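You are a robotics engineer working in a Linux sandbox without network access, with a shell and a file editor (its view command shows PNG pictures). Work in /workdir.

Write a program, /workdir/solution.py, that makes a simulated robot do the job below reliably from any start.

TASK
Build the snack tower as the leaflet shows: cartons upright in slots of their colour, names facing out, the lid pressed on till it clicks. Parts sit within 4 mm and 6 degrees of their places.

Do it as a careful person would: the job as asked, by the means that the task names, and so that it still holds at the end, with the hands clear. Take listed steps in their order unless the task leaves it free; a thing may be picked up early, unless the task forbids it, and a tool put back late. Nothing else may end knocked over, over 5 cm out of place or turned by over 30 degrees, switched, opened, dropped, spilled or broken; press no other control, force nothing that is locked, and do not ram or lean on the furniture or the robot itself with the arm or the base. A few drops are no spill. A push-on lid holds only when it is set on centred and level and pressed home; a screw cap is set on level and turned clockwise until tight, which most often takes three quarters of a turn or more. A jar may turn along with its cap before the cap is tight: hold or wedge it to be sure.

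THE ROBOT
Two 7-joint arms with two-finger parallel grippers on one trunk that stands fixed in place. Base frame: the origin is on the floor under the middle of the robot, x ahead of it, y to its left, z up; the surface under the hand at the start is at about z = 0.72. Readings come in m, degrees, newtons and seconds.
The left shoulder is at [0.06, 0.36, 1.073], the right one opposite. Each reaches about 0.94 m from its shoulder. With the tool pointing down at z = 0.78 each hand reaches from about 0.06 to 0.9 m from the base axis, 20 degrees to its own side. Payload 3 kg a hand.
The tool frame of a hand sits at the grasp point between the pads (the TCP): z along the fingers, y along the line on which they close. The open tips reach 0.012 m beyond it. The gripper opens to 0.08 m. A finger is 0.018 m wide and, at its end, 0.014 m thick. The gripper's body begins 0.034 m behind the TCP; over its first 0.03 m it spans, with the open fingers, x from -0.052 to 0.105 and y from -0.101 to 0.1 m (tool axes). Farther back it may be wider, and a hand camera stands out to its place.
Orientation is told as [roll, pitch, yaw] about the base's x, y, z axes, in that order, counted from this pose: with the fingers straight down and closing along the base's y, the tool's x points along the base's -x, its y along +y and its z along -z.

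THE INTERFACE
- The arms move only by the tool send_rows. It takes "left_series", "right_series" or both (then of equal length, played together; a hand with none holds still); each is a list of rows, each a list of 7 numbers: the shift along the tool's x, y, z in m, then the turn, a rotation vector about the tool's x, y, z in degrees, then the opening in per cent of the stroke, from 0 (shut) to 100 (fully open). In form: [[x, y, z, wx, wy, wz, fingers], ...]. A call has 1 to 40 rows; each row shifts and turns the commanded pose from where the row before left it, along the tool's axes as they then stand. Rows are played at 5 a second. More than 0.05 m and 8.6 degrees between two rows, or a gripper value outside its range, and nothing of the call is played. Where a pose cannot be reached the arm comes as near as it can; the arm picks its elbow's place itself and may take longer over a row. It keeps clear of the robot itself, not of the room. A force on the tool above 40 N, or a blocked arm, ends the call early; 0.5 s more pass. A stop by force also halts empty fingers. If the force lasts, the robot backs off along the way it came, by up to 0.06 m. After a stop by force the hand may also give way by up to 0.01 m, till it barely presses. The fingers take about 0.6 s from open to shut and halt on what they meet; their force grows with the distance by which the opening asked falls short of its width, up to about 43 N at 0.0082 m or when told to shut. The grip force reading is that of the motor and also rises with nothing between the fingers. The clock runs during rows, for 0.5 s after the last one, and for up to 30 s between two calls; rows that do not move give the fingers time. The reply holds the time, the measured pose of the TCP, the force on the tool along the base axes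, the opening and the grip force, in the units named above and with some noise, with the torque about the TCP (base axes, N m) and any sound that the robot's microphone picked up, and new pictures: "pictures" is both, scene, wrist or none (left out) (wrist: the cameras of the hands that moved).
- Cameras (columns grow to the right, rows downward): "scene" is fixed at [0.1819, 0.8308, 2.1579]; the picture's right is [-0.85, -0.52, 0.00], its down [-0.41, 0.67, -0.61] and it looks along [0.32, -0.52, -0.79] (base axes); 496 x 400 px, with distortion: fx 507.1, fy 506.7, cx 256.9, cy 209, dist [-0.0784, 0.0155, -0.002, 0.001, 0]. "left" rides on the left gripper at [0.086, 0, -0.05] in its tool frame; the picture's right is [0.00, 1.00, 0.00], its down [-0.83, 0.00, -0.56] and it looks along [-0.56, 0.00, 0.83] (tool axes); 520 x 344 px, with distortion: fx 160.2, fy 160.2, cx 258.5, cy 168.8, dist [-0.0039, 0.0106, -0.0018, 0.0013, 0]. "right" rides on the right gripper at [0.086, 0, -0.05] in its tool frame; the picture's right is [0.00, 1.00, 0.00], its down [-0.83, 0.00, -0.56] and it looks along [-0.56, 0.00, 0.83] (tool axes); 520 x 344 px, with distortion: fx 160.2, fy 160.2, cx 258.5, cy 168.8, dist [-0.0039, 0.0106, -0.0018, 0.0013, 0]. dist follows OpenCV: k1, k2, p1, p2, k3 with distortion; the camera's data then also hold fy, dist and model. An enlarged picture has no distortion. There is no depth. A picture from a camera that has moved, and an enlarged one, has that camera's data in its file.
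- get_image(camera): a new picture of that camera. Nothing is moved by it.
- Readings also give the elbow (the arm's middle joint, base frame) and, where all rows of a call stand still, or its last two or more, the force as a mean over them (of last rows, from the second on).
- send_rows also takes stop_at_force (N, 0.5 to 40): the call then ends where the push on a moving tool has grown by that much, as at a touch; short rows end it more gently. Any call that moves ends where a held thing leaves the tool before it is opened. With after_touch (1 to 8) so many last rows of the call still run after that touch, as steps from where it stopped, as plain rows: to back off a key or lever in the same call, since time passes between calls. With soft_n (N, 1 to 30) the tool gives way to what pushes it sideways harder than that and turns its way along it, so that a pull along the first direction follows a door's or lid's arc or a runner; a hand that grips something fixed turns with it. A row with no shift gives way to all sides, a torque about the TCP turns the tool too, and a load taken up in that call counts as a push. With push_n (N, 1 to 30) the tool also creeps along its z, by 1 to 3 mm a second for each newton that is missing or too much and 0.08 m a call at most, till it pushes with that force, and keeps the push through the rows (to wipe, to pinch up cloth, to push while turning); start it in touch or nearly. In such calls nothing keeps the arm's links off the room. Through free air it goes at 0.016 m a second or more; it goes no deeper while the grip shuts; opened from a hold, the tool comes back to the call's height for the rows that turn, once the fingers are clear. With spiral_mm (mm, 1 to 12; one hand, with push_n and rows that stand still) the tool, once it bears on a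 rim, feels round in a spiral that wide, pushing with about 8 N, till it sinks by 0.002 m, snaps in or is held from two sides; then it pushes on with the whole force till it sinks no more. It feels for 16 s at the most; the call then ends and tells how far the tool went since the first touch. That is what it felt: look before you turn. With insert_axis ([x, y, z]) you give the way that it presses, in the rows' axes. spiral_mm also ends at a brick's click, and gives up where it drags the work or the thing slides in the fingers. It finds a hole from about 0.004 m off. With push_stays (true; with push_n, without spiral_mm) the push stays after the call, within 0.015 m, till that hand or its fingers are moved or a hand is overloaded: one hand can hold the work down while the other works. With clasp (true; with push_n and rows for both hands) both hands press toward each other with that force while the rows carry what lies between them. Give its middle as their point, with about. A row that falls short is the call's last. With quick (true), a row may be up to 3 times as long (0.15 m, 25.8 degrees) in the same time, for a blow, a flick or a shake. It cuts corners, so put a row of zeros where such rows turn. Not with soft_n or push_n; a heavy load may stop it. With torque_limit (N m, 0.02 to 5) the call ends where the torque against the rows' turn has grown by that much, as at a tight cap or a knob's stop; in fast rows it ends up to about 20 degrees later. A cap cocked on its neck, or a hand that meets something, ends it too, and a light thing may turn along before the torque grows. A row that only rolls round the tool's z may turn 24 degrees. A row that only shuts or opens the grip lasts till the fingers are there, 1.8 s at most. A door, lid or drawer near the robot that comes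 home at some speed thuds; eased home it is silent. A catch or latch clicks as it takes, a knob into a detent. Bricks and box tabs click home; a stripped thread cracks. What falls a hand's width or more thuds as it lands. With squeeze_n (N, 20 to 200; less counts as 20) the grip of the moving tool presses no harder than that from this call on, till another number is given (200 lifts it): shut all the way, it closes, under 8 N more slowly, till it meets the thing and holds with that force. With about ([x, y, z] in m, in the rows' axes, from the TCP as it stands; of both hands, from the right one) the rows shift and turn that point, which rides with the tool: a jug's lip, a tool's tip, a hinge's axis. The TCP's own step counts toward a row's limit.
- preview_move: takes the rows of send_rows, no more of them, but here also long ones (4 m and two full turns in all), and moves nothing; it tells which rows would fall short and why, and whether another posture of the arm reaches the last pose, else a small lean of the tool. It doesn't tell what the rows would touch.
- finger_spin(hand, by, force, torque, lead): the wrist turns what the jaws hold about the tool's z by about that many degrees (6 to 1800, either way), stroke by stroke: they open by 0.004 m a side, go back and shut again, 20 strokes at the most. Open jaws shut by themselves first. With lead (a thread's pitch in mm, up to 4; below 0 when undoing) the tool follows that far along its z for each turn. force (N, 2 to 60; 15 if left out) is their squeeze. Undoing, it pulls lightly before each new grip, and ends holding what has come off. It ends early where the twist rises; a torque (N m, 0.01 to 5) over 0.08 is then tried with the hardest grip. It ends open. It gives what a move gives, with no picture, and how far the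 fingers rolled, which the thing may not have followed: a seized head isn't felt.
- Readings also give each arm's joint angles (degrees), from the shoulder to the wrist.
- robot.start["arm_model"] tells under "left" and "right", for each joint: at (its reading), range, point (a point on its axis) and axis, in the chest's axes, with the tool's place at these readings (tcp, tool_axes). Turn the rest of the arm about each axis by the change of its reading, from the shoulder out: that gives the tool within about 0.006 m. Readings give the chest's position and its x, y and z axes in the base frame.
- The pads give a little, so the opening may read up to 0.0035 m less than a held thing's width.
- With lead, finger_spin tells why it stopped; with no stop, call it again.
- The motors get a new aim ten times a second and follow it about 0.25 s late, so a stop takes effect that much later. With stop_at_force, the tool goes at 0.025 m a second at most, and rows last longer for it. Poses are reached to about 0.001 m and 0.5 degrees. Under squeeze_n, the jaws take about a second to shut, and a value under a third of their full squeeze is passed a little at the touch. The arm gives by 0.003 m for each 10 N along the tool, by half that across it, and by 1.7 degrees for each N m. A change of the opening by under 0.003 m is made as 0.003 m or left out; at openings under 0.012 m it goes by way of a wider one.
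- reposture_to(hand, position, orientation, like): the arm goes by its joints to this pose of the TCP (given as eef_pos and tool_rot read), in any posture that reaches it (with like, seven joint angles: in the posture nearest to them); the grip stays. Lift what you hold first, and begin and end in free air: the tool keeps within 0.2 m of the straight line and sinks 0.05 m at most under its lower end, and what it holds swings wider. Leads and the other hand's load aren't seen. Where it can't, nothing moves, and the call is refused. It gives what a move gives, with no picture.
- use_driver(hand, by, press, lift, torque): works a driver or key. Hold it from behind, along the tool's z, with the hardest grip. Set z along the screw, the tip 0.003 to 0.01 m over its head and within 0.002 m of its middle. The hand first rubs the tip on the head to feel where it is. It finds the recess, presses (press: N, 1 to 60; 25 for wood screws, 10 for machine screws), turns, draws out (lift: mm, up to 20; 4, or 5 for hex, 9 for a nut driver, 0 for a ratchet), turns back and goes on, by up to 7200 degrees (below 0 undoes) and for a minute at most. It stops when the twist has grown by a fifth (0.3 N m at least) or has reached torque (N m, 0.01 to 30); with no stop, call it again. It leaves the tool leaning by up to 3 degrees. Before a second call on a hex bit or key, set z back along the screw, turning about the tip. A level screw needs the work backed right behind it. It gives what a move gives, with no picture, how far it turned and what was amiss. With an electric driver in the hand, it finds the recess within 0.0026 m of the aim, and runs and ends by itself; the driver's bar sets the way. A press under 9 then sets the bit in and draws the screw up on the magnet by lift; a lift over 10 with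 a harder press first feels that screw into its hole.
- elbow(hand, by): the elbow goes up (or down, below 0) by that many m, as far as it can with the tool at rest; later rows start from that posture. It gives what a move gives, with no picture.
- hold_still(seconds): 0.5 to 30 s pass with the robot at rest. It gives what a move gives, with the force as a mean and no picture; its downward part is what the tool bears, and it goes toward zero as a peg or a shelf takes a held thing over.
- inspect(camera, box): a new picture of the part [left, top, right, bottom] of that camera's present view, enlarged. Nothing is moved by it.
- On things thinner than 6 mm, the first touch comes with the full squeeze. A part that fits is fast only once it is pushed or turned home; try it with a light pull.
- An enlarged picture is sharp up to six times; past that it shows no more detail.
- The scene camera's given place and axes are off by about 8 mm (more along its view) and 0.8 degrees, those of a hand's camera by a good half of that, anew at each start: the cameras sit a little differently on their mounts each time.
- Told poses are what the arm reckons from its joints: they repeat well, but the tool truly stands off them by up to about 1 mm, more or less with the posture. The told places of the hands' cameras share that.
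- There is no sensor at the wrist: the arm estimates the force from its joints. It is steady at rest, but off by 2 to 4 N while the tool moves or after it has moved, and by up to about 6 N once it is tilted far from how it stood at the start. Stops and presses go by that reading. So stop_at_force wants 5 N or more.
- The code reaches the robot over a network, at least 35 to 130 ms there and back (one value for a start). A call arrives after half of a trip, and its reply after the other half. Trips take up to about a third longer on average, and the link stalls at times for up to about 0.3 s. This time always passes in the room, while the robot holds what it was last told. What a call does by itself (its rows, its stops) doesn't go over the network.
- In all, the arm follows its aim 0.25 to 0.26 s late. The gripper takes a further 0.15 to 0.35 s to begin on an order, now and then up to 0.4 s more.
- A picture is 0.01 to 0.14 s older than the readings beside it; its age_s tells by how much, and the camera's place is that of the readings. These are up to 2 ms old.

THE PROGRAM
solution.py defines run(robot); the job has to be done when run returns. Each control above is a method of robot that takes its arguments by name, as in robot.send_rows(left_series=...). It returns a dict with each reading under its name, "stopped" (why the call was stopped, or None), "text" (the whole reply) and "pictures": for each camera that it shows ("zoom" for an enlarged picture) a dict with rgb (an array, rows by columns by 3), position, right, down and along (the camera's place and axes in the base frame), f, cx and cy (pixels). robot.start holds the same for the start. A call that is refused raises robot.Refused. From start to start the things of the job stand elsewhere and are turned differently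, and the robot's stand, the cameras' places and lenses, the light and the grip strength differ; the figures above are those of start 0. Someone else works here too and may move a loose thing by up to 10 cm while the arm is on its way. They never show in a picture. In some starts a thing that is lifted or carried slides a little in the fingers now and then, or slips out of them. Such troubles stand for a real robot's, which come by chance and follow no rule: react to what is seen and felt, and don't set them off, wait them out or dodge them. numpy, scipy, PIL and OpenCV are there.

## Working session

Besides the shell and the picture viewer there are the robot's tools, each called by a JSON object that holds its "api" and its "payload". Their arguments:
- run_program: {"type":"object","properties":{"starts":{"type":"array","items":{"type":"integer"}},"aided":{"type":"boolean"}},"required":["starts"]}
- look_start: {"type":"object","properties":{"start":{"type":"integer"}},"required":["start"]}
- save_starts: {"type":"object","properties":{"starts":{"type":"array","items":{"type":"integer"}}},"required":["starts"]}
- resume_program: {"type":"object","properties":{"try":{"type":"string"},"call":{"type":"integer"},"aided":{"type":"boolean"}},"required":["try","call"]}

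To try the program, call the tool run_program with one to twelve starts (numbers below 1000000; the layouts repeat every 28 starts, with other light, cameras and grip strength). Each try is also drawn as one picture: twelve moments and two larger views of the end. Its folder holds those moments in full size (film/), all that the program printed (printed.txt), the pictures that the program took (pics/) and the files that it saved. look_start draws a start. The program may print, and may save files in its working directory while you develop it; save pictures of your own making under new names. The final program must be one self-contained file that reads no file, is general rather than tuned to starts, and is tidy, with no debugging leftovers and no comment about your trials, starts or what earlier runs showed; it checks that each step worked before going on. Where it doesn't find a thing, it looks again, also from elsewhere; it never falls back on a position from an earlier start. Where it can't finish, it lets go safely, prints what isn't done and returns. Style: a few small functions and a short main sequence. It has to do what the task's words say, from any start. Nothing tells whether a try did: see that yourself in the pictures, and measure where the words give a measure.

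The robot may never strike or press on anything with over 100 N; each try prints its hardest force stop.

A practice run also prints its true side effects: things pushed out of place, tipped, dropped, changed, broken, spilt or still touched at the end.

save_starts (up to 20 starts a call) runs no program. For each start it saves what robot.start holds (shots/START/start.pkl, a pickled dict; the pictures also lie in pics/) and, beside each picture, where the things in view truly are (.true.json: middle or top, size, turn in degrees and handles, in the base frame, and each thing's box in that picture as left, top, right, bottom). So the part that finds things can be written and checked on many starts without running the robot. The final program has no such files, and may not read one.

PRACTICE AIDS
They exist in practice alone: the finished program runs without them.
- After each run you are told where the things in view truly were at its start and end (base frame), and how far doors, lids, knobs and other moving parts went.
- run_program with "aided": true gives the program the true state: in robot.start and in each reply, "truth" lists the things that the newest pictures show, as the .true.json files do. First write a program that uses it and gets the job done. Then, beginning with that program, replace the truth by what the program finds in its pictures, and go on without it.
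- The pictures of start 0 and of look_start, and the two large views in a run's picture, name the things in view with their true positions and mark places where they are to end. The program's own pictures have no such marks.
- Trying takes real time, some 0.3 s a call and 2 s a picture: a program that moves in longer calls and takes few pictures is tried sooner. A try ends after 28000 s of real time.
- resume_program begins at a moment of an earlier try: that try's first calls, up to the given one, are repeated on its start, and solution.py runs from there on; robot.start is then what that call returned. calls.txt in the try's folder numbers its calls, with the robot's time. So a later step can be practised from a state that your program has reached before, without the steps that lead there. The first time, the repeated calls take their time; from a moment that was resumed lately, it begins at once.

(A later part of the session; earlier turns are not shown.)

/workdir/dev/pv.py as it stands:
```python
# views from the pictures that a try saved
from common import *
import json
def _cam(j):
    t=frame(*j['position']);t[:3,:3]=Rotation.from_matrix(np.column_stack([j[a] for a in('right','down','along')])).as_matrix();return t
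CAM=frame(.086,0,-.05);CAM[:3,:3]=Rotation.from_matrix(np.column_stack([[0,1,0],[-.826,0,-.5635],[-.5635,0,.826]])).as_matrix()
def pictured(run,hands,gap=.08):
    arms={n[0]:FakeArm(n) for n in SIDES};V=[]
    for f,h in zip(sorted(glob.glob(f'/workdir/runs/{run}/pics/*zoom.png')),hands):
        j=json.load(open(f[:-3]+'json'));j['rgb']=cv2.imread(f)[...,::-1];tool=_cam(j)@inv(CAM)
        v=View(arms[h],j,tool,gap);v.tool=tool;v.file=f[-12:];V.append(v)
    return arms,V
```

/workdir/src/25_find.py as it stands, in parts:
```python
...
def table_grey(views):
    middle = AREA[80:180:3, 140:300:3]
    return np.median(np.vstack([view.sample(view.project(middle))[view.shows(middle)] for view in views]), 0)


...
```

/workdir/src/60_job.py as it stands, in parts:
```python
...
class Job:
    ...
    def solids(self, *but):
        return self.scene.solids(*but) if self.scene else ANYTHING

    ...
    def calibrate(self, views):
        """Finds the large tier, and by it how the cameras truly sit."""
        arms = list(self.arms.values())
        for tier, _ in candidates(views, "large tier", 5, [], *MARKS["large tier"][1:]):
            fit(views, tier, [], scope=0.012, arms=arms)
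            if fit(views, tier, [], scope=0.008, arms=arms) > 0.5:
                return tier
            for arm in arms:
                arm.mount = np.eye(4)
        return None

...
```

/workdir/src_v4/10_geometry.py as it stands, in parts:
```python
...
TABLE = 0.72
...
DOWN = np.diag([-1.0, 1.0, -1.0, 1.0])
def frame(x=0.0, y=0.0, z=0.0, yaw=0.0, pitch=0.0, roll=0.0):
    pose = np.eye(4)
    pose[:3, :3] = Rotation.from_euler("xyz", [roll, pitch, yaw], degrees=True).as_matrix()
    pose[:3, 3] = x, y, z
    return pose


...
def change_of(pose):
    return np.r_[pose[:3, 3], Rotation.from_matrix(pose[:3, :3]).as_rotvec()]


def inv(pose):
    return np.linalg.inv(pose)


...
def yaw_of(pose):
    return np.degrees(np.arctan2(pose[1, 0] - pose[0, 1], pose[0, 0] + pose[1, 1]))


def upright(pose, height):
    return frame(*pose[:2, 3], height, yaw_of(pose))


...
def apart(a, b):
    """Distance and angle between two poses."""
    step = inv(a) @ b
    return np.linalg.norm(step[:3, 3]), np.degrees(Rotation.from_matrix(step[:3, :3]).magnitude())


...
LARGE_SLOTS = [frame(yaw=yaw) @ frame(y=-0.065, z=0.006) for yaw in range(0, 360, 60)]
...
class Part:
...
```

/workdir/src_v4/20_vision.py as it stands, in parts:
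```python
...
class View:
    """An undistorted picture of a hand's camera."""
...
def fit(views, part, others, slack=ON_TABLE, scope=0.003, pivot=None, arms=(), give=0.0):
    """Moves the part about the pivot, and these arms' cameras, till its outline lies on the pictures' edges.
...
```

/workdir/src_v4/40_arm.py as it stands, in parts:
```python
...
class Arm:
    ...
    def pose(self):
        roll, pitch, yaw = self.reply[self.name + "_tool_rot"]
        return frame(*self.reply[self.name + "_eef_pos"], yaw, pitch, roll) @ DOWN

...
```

View /workdir/o.png

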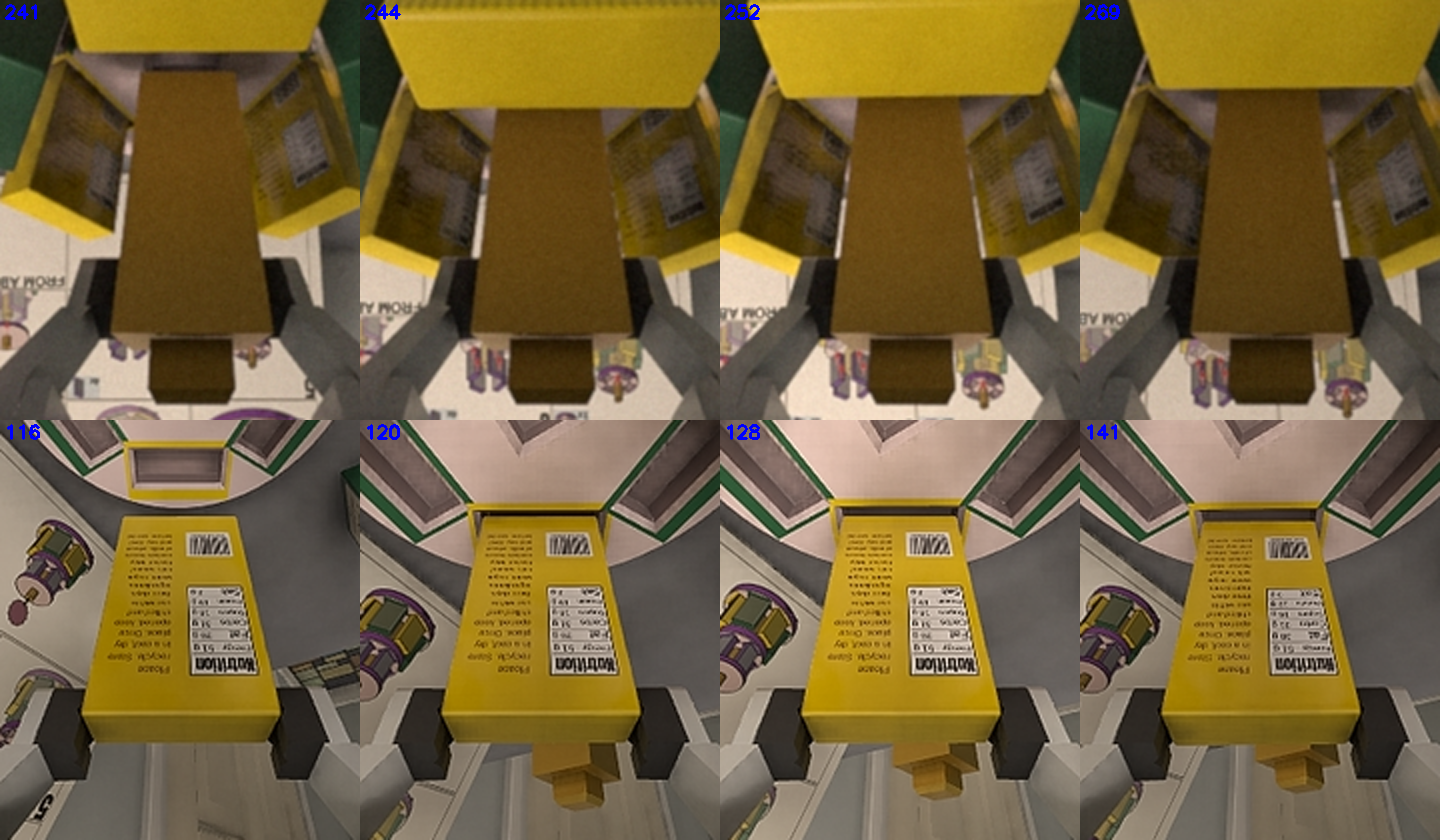

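```bash
cd /workdir/dev && cat > t_19.py <<'EOF'
from pv import *
arms,V=pictured('035_start19','llllrrrrrrrlll'+'r'*40)
arms['l'].grey=table_grey(V[:4]);arms['r'].grey=table_grey(V[4:8]);A=list(arms.values())
tier=Part('large tier',frame(.76,-.134,TABLE,-93))
for s in (.012,.008): fit(V[:8],tier,[],scope=s,arms=A)
print(fit(V[:14],tier,[],arms=A),tier.pose[:3,3],yaw_of(tier.pose))
SL=np.array([.002,.001,.004,.01,.04,.03])
for v in V[14:]:
    n=int(v.file[:3])
    if not(59<=n<=150): continue
    v.hand=View(v.arm,dict(rgb=v.rgb,f=1,cx=0,cy=0,position=[0,0,0],right=[1,0,0],down=[0,1,0],along=[0,0,1]),v.tool,.05).hand
    seat=min((tier.pose@s for s in LARGE_SLOTS[::2]),key=lambda s:np.linalg.norm(s[:2,3]-v.tool[:2,3]))
    if np.linalg.norm(seat[:2,3]-v.tool[:2,3])>.02 or n in(83,104): continue
    tilt=0 if n<90 else 10
    holds=[frame(z=.076,yaw=t,pitch=s*tilt)@DOWN for t in(90,270) for s in(1,-1)]
    hold=min(holds,key=lambda h:apart(seat@h,v.tool)[1])
    p=Part('yellow',v.tool@inv(hold));t=copy(tier);st=fit([v],t,p.solids())
    s=fit([v],p,[],np.array([.0005,.001,.001,.01,.04,.03]),.005,upright(v.tool@DOWN,v.tool[2,3]),give=.001)
    d=change_of(inv(t.pose@inv(tier.pose)@seat)@p.pose);c=change_of(inv(tier.pose)@t.pose);h=change_of(inv(v.tool@inv(hold))@p.pose)
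    print(n,'tier %.2f'%st,((t.pose-tier.pose)[:2,3]*1000).round(1),'%.1f'%np.degrees(c[5]),'| foot vs seat %.2f'%s,(d[:3]*1000).round(1),np.degrees(d[3:]).round(1),'| hold',(h[:3]*1000).round(1),np.degrees(h[3:]).round(1))
EOF
OMP_NUM_THREADS=1 python3 t_19.py
```

```text
0.902247191011236 [ 0.76005859 -0.13375797  0.72      ] -92.5031635971028
59 tier 0.60 [ 0.3 -3.1] 0.1 | foot vs seat 0.86 [ 0.1 -0.5 98.7] [-2.  -0.1  0.6] | hold [-1.3 -2.1  3. ] [-1.7 -0.   0.7]
62 tier 0.56 [ 0.1 -4.4] 1.7 | foot vs seat 1.00 [ 0.5  0.  33.9] [-2.7  0.  -1.3] | hold [-1.3 -2.9  3.5] [-2.4  0.1  0.4]
67 tier 0.57 [ 0.6 -3.9] -0.9 | foot vs seat 1.00 [ 3.4  1.1 36.1] [-2.2  0.1  0.7] | hold [-1.5 -2.2  3.4] [-1.9  0.2  0.3]
72 tier 0.56 [ 0.3 -4.1] 1.8 | foot vs seat 0.97 [ 0.9  0.8 35.8] [-2.4 -0.3 -1.2] | hold [-1.2 -2.3  3.4] [-1.9  0.1  0.2]
76 tier 0.57 [ 0.9 -4.1] -1.0 | foot vs seat 0.95 [ 5.3  0.4 36.8] [-2.5 -0.1  0.8] | hold [-1.6 -2.3  3.5] [-2.   0.3 -0. ]
94 tier 0.93 [0.3 0.9] -0.0 | foot vs seat 0.96 [ 2.6 -1.7 97.1] [-0.1 -0.5 -0.3] | hold [ 1.3 -0.7 -1.8] [-0.4 -0.3  0. ]
97 tier 0.90 [0.7 0.9] 0.0 | foot vs seat 0.75 [ 0.4 -4.5 36.3] [-3.   0.1 -0.2] | hold [ 0.7 -3.9  1.4] [-3.  -0.   0.2]
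116 tier 0.66 [-0.9 -1.4] 0.4 | foot vs seat 0.58 [ 1.1 -2.2 94.6] [-0.2 -0.1 -0.5] | hold [ 1.5 -0.2 -0.8] [-0.2 -0.  -0.1]
120 tier 0.57 [-0.3  1. ] -0.5 | foot vs seat 0.80 [ 0.8  3.7 29.8] [ 1.8 -0.1  1.6] | hold [ 1.4  2.5 -0.6] [ 1.8 -0.   1.1]
124 tier 0.61 [-0.1  0.6] -1.3 | foot vs seat 0.79 [ 2.6  0.5 33.8] [-0.3 -0.   2.3] | hold [ 1.4 -0.2 -1. ] [-0.3  0.1  0.1]
128 tier 0.58 [-0.1  0.5] 2.0 | foot vs seat 0.82 [-1.4  1.6 34.1] [-0.5  0.  -2.1] | hold [ 1.5 -0.  -0.7] [-0.  -0.1  0. ]
133 tier 0.61 [-0.  0.] 1.0 | foot vs seat 0.78 [ 1.4  0.2 36.1] [-2.   0.  -1.9] | hold [ 1.2 -1.2 -1.2] [-0.9  0.1  0.2]
137 tier 0.54 [0.3 0.1] -0.1 | foot vs seat 0.81 [-0.4  1.2 34.1] [-1.9 -0.1 -0.8] | hold [ 1.4 -0.9 -0.7] [-0.7  0.1  0.2]
141 tier 0.54 [-0.6  0.2] -1.0 | foot vs seat 0.81 [ 1.3  2.6 33.9] [-2.7 -0.3  1.5] | hold [ 1.2 -0.9 -1.4] [-0.8  0.1  1.2]
146 tier 0.58 [-0.7  0.2] 1.7 | foot vs seat 0.81 [-1.7  3.1 34. ] [-0.5 -0.  -2.2] | hold [ 1.4  1.4 -1.1] [1.  0.  0.8]
150 tier 0.63 [-1.7  0.5] -0.6 | foot vs seat 0.76 [ 2.8  0.4 34.2] [-3.1  0.2 -0.5] | hold [ 1.3 -0.5 -0.8] [-0.4  0.1  0.4]
```

```bash
cd /workdir/dev && python3 - <<'EOF'
s=open('t_19.py').read()
s=s.replace("    tilt=0 if","    v.arm=arms['r' if 90<n<100 else 'l']\n    tilt=0 if").replace("SL=","print(V[0].tool[:2,3]);SL=")
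open('t_19.py','w').write(s)
EOF
OMP_NUM_THREADS=1 python3 t_19.py
```

```text
0.902247191011236 [ 0.76005859 -0.13375797  0.72      ] -92.5031635971028
[ 0.51942627 -0.28036201]
59 tier 1.00 [-0.   0.1] 0.0 | foot vs seat 0.91 [-0.4 -0.6 96.3] [ 0.1 -0.   0. ] | hold [-0.7  0.8  0.6] [0.4 0.1 0. ]
62 tier 0.94 [-0.5  0.2] 0.0 | foot vs seat 0.95 [ 2.  -0.8 30.7] [-0.1  0.   0.1] | hold [-0.1  0.5  0.4] [0.2 0.2 0. ]
67 tier 0.96 [-0.5  0.4] 0.0 | foot vs seat 0.94 [ 2.3 -0.  32.9] [ 0.3  0.1 -0.8] | hold [-0.6  1.1  0.2] [ 0.5  0.2 -0.3]
72 tier 0.98 [-0.3  0.3] 0.0 | foot vs seat 0.92 [ 2.4  0.  32.6] [ 0.1 -0.   0. ] | hold [-0.2  1.1  0.2] [ 0.6  0.3 -0.3]
76 tier 0.97 [-0.3  0.2] 0.1 | foot vs seat 0.90 [ 4.5 -0.8 33.8] [ 0.   0.  -0.8] | hold [-0.3  0.9  0.5] [ 0.5  0.3 -0.7]
94 tier 0.93 [0.3 0.9] -0.0 | foot vs seat 0.96 [ 2.6 -1.7 97.1] [-0.1 -0.5 -0.3] | hold [ 1.3 -0.7 -1.8] [-0.4 -0.3  0. ]
97 tier 0.90 [0.7 0.9] 0.0 | foot vs seat 0.75 [ 0.4 -4.5 36.3] [-3.   0.1 -0.2] | hold [ 0.7 -3.9  1.4] [-3.  -0.   0.2]
116 tier 0.89 [ 0.1 -0.2] 0.1 | foot vs seat 0.61 [ 0.4 -0.4 95.5] [-0.1  0.   0.3] | hold [ 0.2 -0.1  0.1] [-0.   0.1  0.4]
120 tier 0.93 [0.1 0.4] 0.1 | foot vs seat 0.75 [-0.2  1.1 30.5] [ 0.1 -0.1  0.9] | hold [0.3 0.  0.1] [ 0.1 -0.   0.9]
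124 tier 0.94 [0.4 0.5] 0.1 | foot vs seat 0.75 [ 0.1  0.9 34.4] [0.1 0.1 1.5] | hold [ 0.1  0.1 -0.4] [0.1 0.2 0.7]
128 tier 0.90 [0.2 0.4] 0.2 | foot vs seat 0.73 [-0.2  1.8 34.7] [-0.3  0.2  0.5] | hold [ 0.4  0.1 -0.1] [0.1 0.1 0.8]
133 tier 0.91 [-0.1  0.1] 0.1 | foot vs seat 0.63 [ 1.2  0.9 37.4] [-1.5 -0.1 -0.7] | hold [ 0.1 -0.6  0.2] [-0.4  0.   0.5]
137 tier 0.89 [-0.  -0.1] 0.0 | foot vs seat 0.66 [-1.7  1.3 34.8] [-1.5 -0.3 -0.4] | hold [ 0.4 -0.5  0.1] [-0.3 -0.1  0.7]
141 tier 0.87 [0.1 0.1] -0.1 | foot vs seat 0.66 [-0.2  1.8 35.4] [-3.4 -0.4 -0. ] | hold [-0.  -2.   0.1] [-1.4 -0.   0.5]
146 tier 0.90 [-0.1  0.2] -0.1 | foot vs seat 0.66 [-0.2  1.9 35.1] [-1.5 -0.1 -0.2] | hold [ 0.3 -0.  -0. ] [ 0.  -0.1  0.9]
150 tier 0.90 [-1.4  0.5] 0.1 | foot vs seat 0.68 [ 1.3  0.8 35. ] [-2.9  0.1 -1. ] | hold [ 0.2 -0.3  0. ] [-0.2 -0.   0.5]
```

```bash
cd /workdir && ls && wc -l src/* && cat src/60_job.py
```

```text
__pycache__
base.py
dev
last.py
lay.py
mk.sh
mont.py
o.png
o2.png
pics
rect.py
runs
shots
solution.py
src
src_v1
src_v2
src_v3
src_v4
start0
v
  161 src/10_geometry.py
  187 src/20_vision.py
  192 src/25_find.py
   93 src/30_reach.py
  155 src/40_arm.py
  240 src/50_plan.py
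  399 src/60_job.py
 1427 total
# ---------------------------------------------------------------- the job

HOVER = 0.045
SURE = 0.68  # a box whose outline shows less well in a survey may be lying or leaning
OVERVIEW = [(0.52, 0.28, 0), (0.6, 0.06, 0), (0.75, 0.08, -150), (0.8, 0.3, -180)]  # x, y, yaw of the left hand
SHIFTS = 0, 0.08, -0.08  # how far to the side of these places the hands look in each round
ANYTHING = [(frame(), (4, 4, 0, 0.99))]  # the space in which things on the table may be
IN_HAND = np.array([0.002, 0.001, 0.004, 0.01, 0.06, 0.03])
SUNK = np.array([0.0003, 0.001, 0.005, 0.01, 0.005, 0.03])  # a flat part shows either that it sank in the fingers
SWUNG = np.array([0.002, 0.001, 0.0005, 0.01, 0.04, 0.03])  # or, once a touch has told its height, that it swung
PIVOTED = np.array([0.003, 0.002, 0.003, 0.03, 0.15, 0.03])  # one that lay may hang askew
IN_SEAT = np.array([0.002, 0.002, 0.0005, 0.02, 0.02, 0.08])
TRIES = [(0, 0), (0, 0), (0.002, 0), (-0.002, 0), (0, 0.002), (0, -0.002), (0.004, 0), (-0.004, 0)]


class Job:
    def __init__(self, robot):
        self.arms = {side: Arm(robot, name) for name, side in SIDES.items()}
        self.scene, self.missing, self.moves = None, [], 0
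        self.doubted = []  # places where a part seemed to be missing

    def solids(self, *but):
        return self.scene.solids(*but) if self.scene else ANYTHING

    def call_up(self, side):
        """The arm of that side, with the other one out of its way."""
        other = self.arms[-side]
        if apart(other.aim, other.home)[0] > 0.02:
            other.travel(other.home, self.solids())
        return self.arms[side]

    # ------------------------------------------------------------ looking

    def overview(self, shift):
        views = []
        for side in sorted(self.arms, key=lambda side: -apart(self.arms[side].aim, self.arms[side].home)[0]):
            arm = self.call_up(side)
            if arm.aim[2, 3] < 0.99:
                arm.travel(within_reach(side, [raised(arm.aim, 0.99 - arm.aim[2, 3])])[0], self.solids())
            arm.opening = 0.08
            for x, y, yaw in OVERVIEW:
                arm.travel(frame(x - abs(shift) / 2, side * (y + shift), 1.04, side * yaw) @ DOWN, ANYTHING)
                views.append(arm.look())
            arm.grey = table_grey(views[-len(OVERVIEW):]) if arm.grey is None else arm.grey
        return views

    def calibrate(self, views):
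        """Finds the large tier, and by it how the cameras truly sit."""
        arms = list(self.arms.values())
        for tier, _ in candidates(views, "large tier", 5, [], *MARKS["large tier"][1:]):
            fit(views, tier, [], scope=0.012, arms=arms)
            if fit(views, tier, [], scope=0.008, arms=arms) > 0.5:
                return tier
            for arm in arms:
                arm.mount = np.eye(4)
        return None

    def first_survey(self):
        views, missing = [], ["large tier"]
        for shift in SHIFTS:
            views = views[-2 * len(OVERVIEW):] + self.overview(shift)
            if tier := self.calibrate(views):
                parts = [tier]
                if not (missing := complete(views, parts, SURE) and complete(views, parts)):
                    break
        else:
            raise Stuck("not found: " + ", ".join(missing))
        self.scene = Scene(parts)
        parts.append(Part("stand", raised(self.scene.one("topper").pose, -0.006)))
        for side in (views[-1].arm.side, -views[-1].arm.side):
            arm = self.call_up(side)
            for yaw in (-140, -60, 20):
                pose = frame(*tier.pose[:2, 3], 0.94, side * yaw) @ DOWN @ frame(x=-0.03)
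                pose = within_reach(side, [pose], 0.01)[0]
                if clearance(side, pose[None], arm.balls(), self.solids())[0] > 0.02:
                    arm.travel(pose, self.solids())
                    views.append(arm.look())
        share = fit(views, tier, solids_of(parts, tier), arms=list(self.arms.values()))
        face_bow(views, tier, solids_of(parts, tier))
        if share < 0.6 or self.update(views):
            self.survey()

    def update(self, views):
        """Measures every part anew, and searches for those that have left their places; names the missing."""
        scene, parts, tier = self.scene, self.scene.parts, self.scene.one("large tier")
        if not self.confirm(views, tier):
            if not (found := find(views, tier.kind, 1, [])):
                return [tier.kind]
            face_bow(views, found[0], solids_of(scene.loose()))
            scene.shift(tier, found[0].pose)
        parts[:] = [part for part in parts if part.kind not in STEPS or (
            self.confirm(views, part, SURE) if part.seat is None else not self.likeness(views, part)[0] < 0.3)]
        for kind in complete(views, parts, SURE):
            parts += find_fallen(views, kind, solids_of(parts), scene.ground) if kind in BOXES else []
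        missing = complete(views, parts)
        for part in scene.loose():
            if part.kind == "topper":
                scene.one("stand").pose = upright(part.pose, TABLE)
            if part.kind in CARTONS and not part.fallen():
                read_print(views, part, solids_of(parts))
        return missing

    def survey(self):
        """Looks from more and more places till all parts are found, or fallen ones that may hide the rest."""
        views = []
        for shift in SHIFTS:
            views = views[-2 * len(OVERVIEW):] + self.overview(shift)
            self.missing = self.update(views)
            if not self.missing or self.scene.fallen() and "topper" not in self.missing:
                return
        raise Stuck("not found: " + ", ".join(self.missing))

    def likeness(self, views, part, slack=ON_TABLE, scope=0.003):
        """How well the views bear out the part about where it was, and the pose that they show."""
        trial = copy(part)
        return match(views, trial, solids_of(self.scene.parts, part), slack, scope), trial.pose

    def confirm(self, views, part, least=0.5):
        """Whether the part is still about where it was; if so, its pose is refined."""
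        share, pose = self.likeness(views, part, LEANING if part.kind == "topper" else ON_TABLE)
        if part.kind in CARTONS and not part.fallen() and share < 0.85:  # its long edges also fit where it has moved along them
            others = solids_of(self.scene.parts, part)
            if any(match(views, Part(part.kind, pose @ frame(x=x / 100)), others) > share + 0.12 for x in (-3, -2, -1, 1, 2, 3)):
                return False
        if share > max(least, 0.55):
            self.scene.shift(part, pose)
        return not share <= least

    def doubt(self, part):
        """Raises Surprise for a part that a view missed, unless a survey has since found it in that very place."""
        if all(apart(part.pose, place)[0] > 0.005 for place in self.doubted):
            self.doubted.append(part.pose)
            raise Surprise(f"the {part.kind} is not where it was")

    def check_around(self, view, *but):
        """Looks whether the parts near the hand are still where they were."""
        for part in self.scene.loose(ORDER[:-1]):
            if part not in but and apart(part.pose, view.told)[0] < 0.33:
                if self.likeness([view], part, ON_TABLE / 5, 0.002)[0] < 0.25:
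                    self.doubt(part)

    def vantage(self, arm, poses, points, otherwise):
        """Of the poses that the arm can take, the first from which it sees most of the points."""
        poses, solids = np.array(poses), self.solids(arm.load)
        poses = poses[np.isfinite(strain(arm.side, poses)) & (clearance(arm.side, poses, arm.balls(), solids) > 0.012)]
        seen = []
        for pose in poses:
            load = Part(arm.load.kind, pose @ inv(arm.hold)).solids() if arm.load else []
            seen.append(arm.view_from(pose).shows(points, solids + load).mean())
        return next((pose for pose, share in zip(poses, seen) if share >= 0.8 * max(seen)), otherwise)

    def looks_at(self, arm, part, pose, from_sides=False):
        """The view of the part from this pose, or else, as always for the flat topper, views from both sides of it."""
        views = []
        for aside in (0.045, -0.045) if from_sides or part.kind == "topper" else ():
            poses = [raised(pose, rise) @ frame(y=aside) for rise in (0, 0.03, 0.06)]
            arm.travel(self.vantage(arm, poses, part.pose[None, :3, 3] + 0.11 * UP, pose), self.solids())
            views.append(arm.look())
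        arm.travel(pose, self.solids())
        return views or [arm.look()]

    def study(self, part):
        """Reads a carton's print from close by; tells whether that worked."""
        width, depth, _, height = SHAPES[part.kind][0]
        spots = np.array(list(product((-0.3 * width, 0.3 * width), [-depth / 2], (0.25 * height, 0.6 * height))))
        for pose in sorted((part.pose, part.pose @ frame(yaw=180)), key=lambda pose: pose[2, 1]) * 2:
            face = apply(pose, spots)
            front = frame(*face.mean(0)[:2], TABLE, np.degrees(np.arctan2(-pose[0, 1], pose[1, 1])))
            poses = [front @ frame(x, -out, z, 90 + yaw) @ DOWN for z in (0.14, 0.18, 0.24) for out in (0.03, 0.08, -0.04)
                     for x in (0, -0.05, 0.05) for yaw in (0, 50, -50, 180)]
            arm = self.call_up(1 if part.pose[1, 3] > -0.05 else -1)
            arm.travel(self.vantage(arm, poses, face, arm.aim), self.solids())
            view = arm.look(face.mean(0))
            if not self.confirm([view], part):
                self.doubt(part)
            if read_print([view], part, self.solids()):
                return True
        return False

    # ------------------------------------------------------------ handling

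    def reach_for(self, move):
        """Comes over the part, measures it once more and goes down around it."""
        arm, part = self.call_up(move.grip.side), move.part
        arm.opening = move.grip.width + PICK_PLAY * (part.kind != "large tier")
        hover = raised(part.pose @ move.grip.hold, HOVER)
        views = self.looks_at(arm, part, hover)
        if not (self.confirm(views, part) or self.confirm(views + self.looks_at(arm, part, hover, True), part)):
            self.doubt(part)
        self.check_around(views[-1], part)
        goal = part.pose @ move.grip.hold
        arm.slide(raised(goal, HOVER))
        if not arm.slide(goal, 0.005, stop_at_force=8):
            arm.slide(raised(arm.aim, HOVER))
            raise Surprise(f"the hand met something on its way to the {part.kind}")
        return arm

    def slide_tier(self, move):
        """Spreads the fingers in the large tier's socket and draws it over the table."""
        arm, tier = self.reach_for(move), move.part
        arm.fingers(0.012, squeeze_n=200)
        arm.slide(move.end @ move.grip.hold, 0.005, stop_at_force=25)
        arm.fingers(0)
        tier.pose = upright(arm.pose() @ inv(move.grip.hold), TABLE)
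        arm.slide(raised(arm.aim, 0.09))
        if not fit([arm.look()], tier, solids_of(self.scene.parts, tier), scope=0.007) > 0.6:
            raise Surprise("the large tier did not follow")

    def take(self, move):
        arm, part, hold = self.reach_for(move), move.part, move.grip.hold
        arm.grasp(part.kind, move.grip.width)
        if part.kind in BOXES and arm.gap() < move.grip.width - 0.003:  # the fingers have turned it square
            hold = frame(*hold[:3, 3], -wrap(yaw_of(hold @ DOWN), 90)) @ frame(*-hold[:3, 3]) @ hold
        arm.load, arm.hold, arm.way_back = part, hold, move._replace(end=part.pose)
        part.read &= not (part.kind in CARTONS and part.fallen())
        if not arm.holds():
            raise Surprise(f"the fingers missed the {part.kind}")
        return arm

    def measure_load(self, arm, slack=SUNK):
        """Looks how the part sits in the fingers."""
        part, view = arm.load, arm.look()
        if not arm.holds():
            raise Surprise(f"the {part.kind} slipped out")
        slack = slack if part.kind in (*CARTONS, "topper") or slack is PIVOTED else IN_HAND
        if fit([view], part, solids_of(self.scene.parts, part), slack, 0.005, upright(arm.pose() @ DOWN, arm.pose()[2, 3]),
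               give=0.001 * (part.kind in CARTONS)) > 0.55:
            arm.hold = inv(part.pose) @ arm.pose()
        part.pose = arm.pose() @ inv(arm.hold)
        return view

    def put_down(self, arm, move, wary=True):
        """Sets the part on the table."""
        part, goal = move.part, move.end @ move.grip.hold
        slack = PIVOTED if part.fallen() else SUNK
        arm.travel(raised(goal, 0.03), self.solids(part))
        view = self.measure_load(arm, slack)
        if wary:
            self.check_around(view, part)
        end = move.end if part.fallen() else upright(goal @ inv(arm.hold), move.end[2, 3])
        arm.slide(raised(end @ arm.hold, 0.025))
        arm.slide(raised(end @ arm.hold, -0.0005), 0.004, stop_at_force=6)
        self.let_go(arm, move.grip.width + PICK_PLAY)
        part.pose = end
        if not self.confirm([arm.look()], part) and wary:
            self.doubt(part)

    def bring(self, arm, move):
        """Carries the part over its seat, and measures both."""
        part = move.part
        holder, depth = self.scene.one(STEPS[part.kind][0]), STEPS[part.kind][2]
        pose = raised(move.end @ arm.hold, SHAPES[part.kind][0][3] + 0.008 if part.kind in CARTONS else depth + 0.035)
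        if part.kind in ("small tier", "lid"):  # they hide what is under them
            poses = [frame(yaw=turn) @ frame(x=out) @ frame(yaw=-turn) @ raised(pose, rise) for out in (0, 0.09, 0.13)
                     for rise in (0, 0.03) for turn in range(0, 360, 30) if out or not turn]
            pose = self.vantage(arm, poses, apply(holder.pose, outline(holder)[0][:, 0]), pose)
        arm.travel(pose, self.solids(part))
        if not self.confirm([self.measure_load(arm)], holder, 0.35):
            self.doubt(holder)

    def insert(self, arm, holder, seat, depth):
        """Lowers the part into its seat by feel; returns how much it stops short."""
        part = arm.load
        goal = holder.pose @ seat @ arm.hold
        arm.travel(raised(goal, max(arm.aim[2, 3] - goal[2, 3], depth + 0.008)), self.solids(part))
        arm.slide(raised(goal, depth + 0.015), 0.005, stop_at_force=8)
        for attempt, (x, y) in enumerate(TRIES):
            view = self.measure_load(arm, SWUNG if attempt else SUNK)
            if part.kind == "topper":
                self.confirm([view], holder)
            goal = holder.pose @ seat @ frame(x, y) @ arm.hold
            arm.slide(raised(goal, depth + 0.005), 0.005, stop_at_force=8)
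            arm.slide(raised(goal, {"lid": 0.001, "topper": -0.002}.get(part.kind, 0)), 0.003, stop_at_force=6)
            short = arm.pose()[2, 3] - goal[2, 3]
            if short < max(depth - 0.005, 0.0045):
                return short
            early = short - depth + 0.0015
            arm.hold = raised(arm.hold, early - np.clip(early, -0.002, 0.002))
            arm.slide(raised(arm.aim, 0.02))
        raise Surprise(f"the {part.kind} did not go in")

    def press(self, arm, goal):
        """Presses the lid harder and harder till it clicks."""
        rest, arm.heard = arm.force(), ""
        for depth in np.arange(0, 0.016, 0.001):
            arm.play([raised(goal, -depth)] * 2)
            if "snap" in arm.heard or arm.force() - rest > 31:
                break
        arm.slide(goal)
        if "snap" not in arm.heard:
            raise Stuck("the lid did not click")

    def put_in(self, arm, move):
        """Sets the part into its seat in the tower, and looks whether it sits right."""
        part, grip = move.part, move.grip
        holder_kind, seats, depth = STEPS[part.kind]
        holder = self.scene.one(holder_kind)
        seat = inv(holder.pose) @ move.end
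        self.bring(arm, move)
        short = self.insert(arm, holder, seat, depth)
        if not arm.holds():
            raise Surprise(f"the {part.kind} slipped out")
        if part.kind == "lid":
            self.press(arm, holder.pose @ seat @ arm.hold)
        elif short > 0.002:  # it sticks half way: let it sink by itself, and set it straight
            arm.fingers(grip.width + RELEASE_PLAY)
            arm.slide(holder.pose @ seat @ grip.hold, 0.004, stop_at_force=6)
            arm.grasp(part.kind, grip.width)
        self.let_go(arm, grip.width + RELEASE_PLAY)
        part.pose, part.seat = holder.pose @ seats[move.seat], move.seat
        share, pose = self.likeness(self.looks_at(arm, part, arm.aim), part, IN_SEAT)
        off, angle = apart(part.pose, pose)
        if share < 0.4 or off > 0.004 or angle > 6:
            raise Surprise(f"the {part.kind} does not sit right")

    def let_go(self, arm, opening):
        arm.load.pose = arm.pose() @ inv(arm.hold)
        arm.load = None
        arm.fingers(opening)
        arm.slide(raised(arm.aim, HOVER), 0.01)

    def carry_out(self, move):
        self.moves += 1
        if move.cost == np.inf or self.moves > 45:
            raise Stuck("no way to move the next part")
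        arm = self.take(move)
        (self.put_down if move.seat is None else self.put_in)(arm, move)

    def empty_hands(self):
        """Stands what a hand still holds back where it came from."""
        for arm in self.arms.values():
            if arm.load and arm.holds():
                self.put_down(arm, arm.way_back, wary=False)
            arm.load = None

    # ------------------------------------------------------------ the steps

    def stand_up(self):
        while fallen := self.scene.fallen():
            for part in fallen:
                if not part.read:
                    self.study(part)
            self.carry_out(cheapest(map(self.scene.stand_up, fallen)))
        if self.missing:
            raise Surprise("still missing: " + ", ".join(self.missing))

    def place_tier(self):
        move, in_way = self.scene.tier_move()
        for part in in_way:
            self.carry_out(self.scene.aside(part, None, move.end, move.part.solids()))
        if move.part:
            self.slide_tier(move)

    def fill(self, kind):
        while self.scene.open_seats(kind):
            if not all(part.read or self.study(part) for part in self.scene.loose([kind])):
                raise Surprise(f"the print on a {kind} carton can't be read")
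            self.carry_out(self.scene.rescue(kind) or self.scene.next_move(kind))

    def build(self):
        """Takes the leaflet's steps; after a surprise it looks at everything anew and goes on."""
        for attempt in range(10):
            try:
                if attempt:
                    self.empty_hands()
                    self.survey()
                self.stand_up()
                if len(self.scene.built()) == 1:
                    self.place_tier()
                for kind in STEPS:
                    self.fill(kind)
                return
            except Surprise as surprise:
                print("Looking again:", surprise)
        raise Stuck("too much went wrong")

    def withdraw(self):
        """Lets go of what the hands hold and takes them clear of the table."""
        for _ in range(3):
            with suppress(Surprise):
                self.empty_hands()
                for arm in self.arms.values():
                    arm.travel(arm.home, self.solids())
                return

    def undone(self):
        seated = [part.kind for part in self.scene.built()] if self.scene else []
        return [kind for kind, (_, seats, _) in STEPS.items() if seated.count(kind) < len(seats)]


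def run(robot):
    job = Job(robot)
    try:
        job.first_survey()
        job.build()
    except (Stuck, Surprise, robot.Refused) as reason:
        print("Stopped:", reason)
    job.withdraw()
    print("Not in place: " + ", ".join(job.undone()) if job.undone() else "The tower is built.")
```

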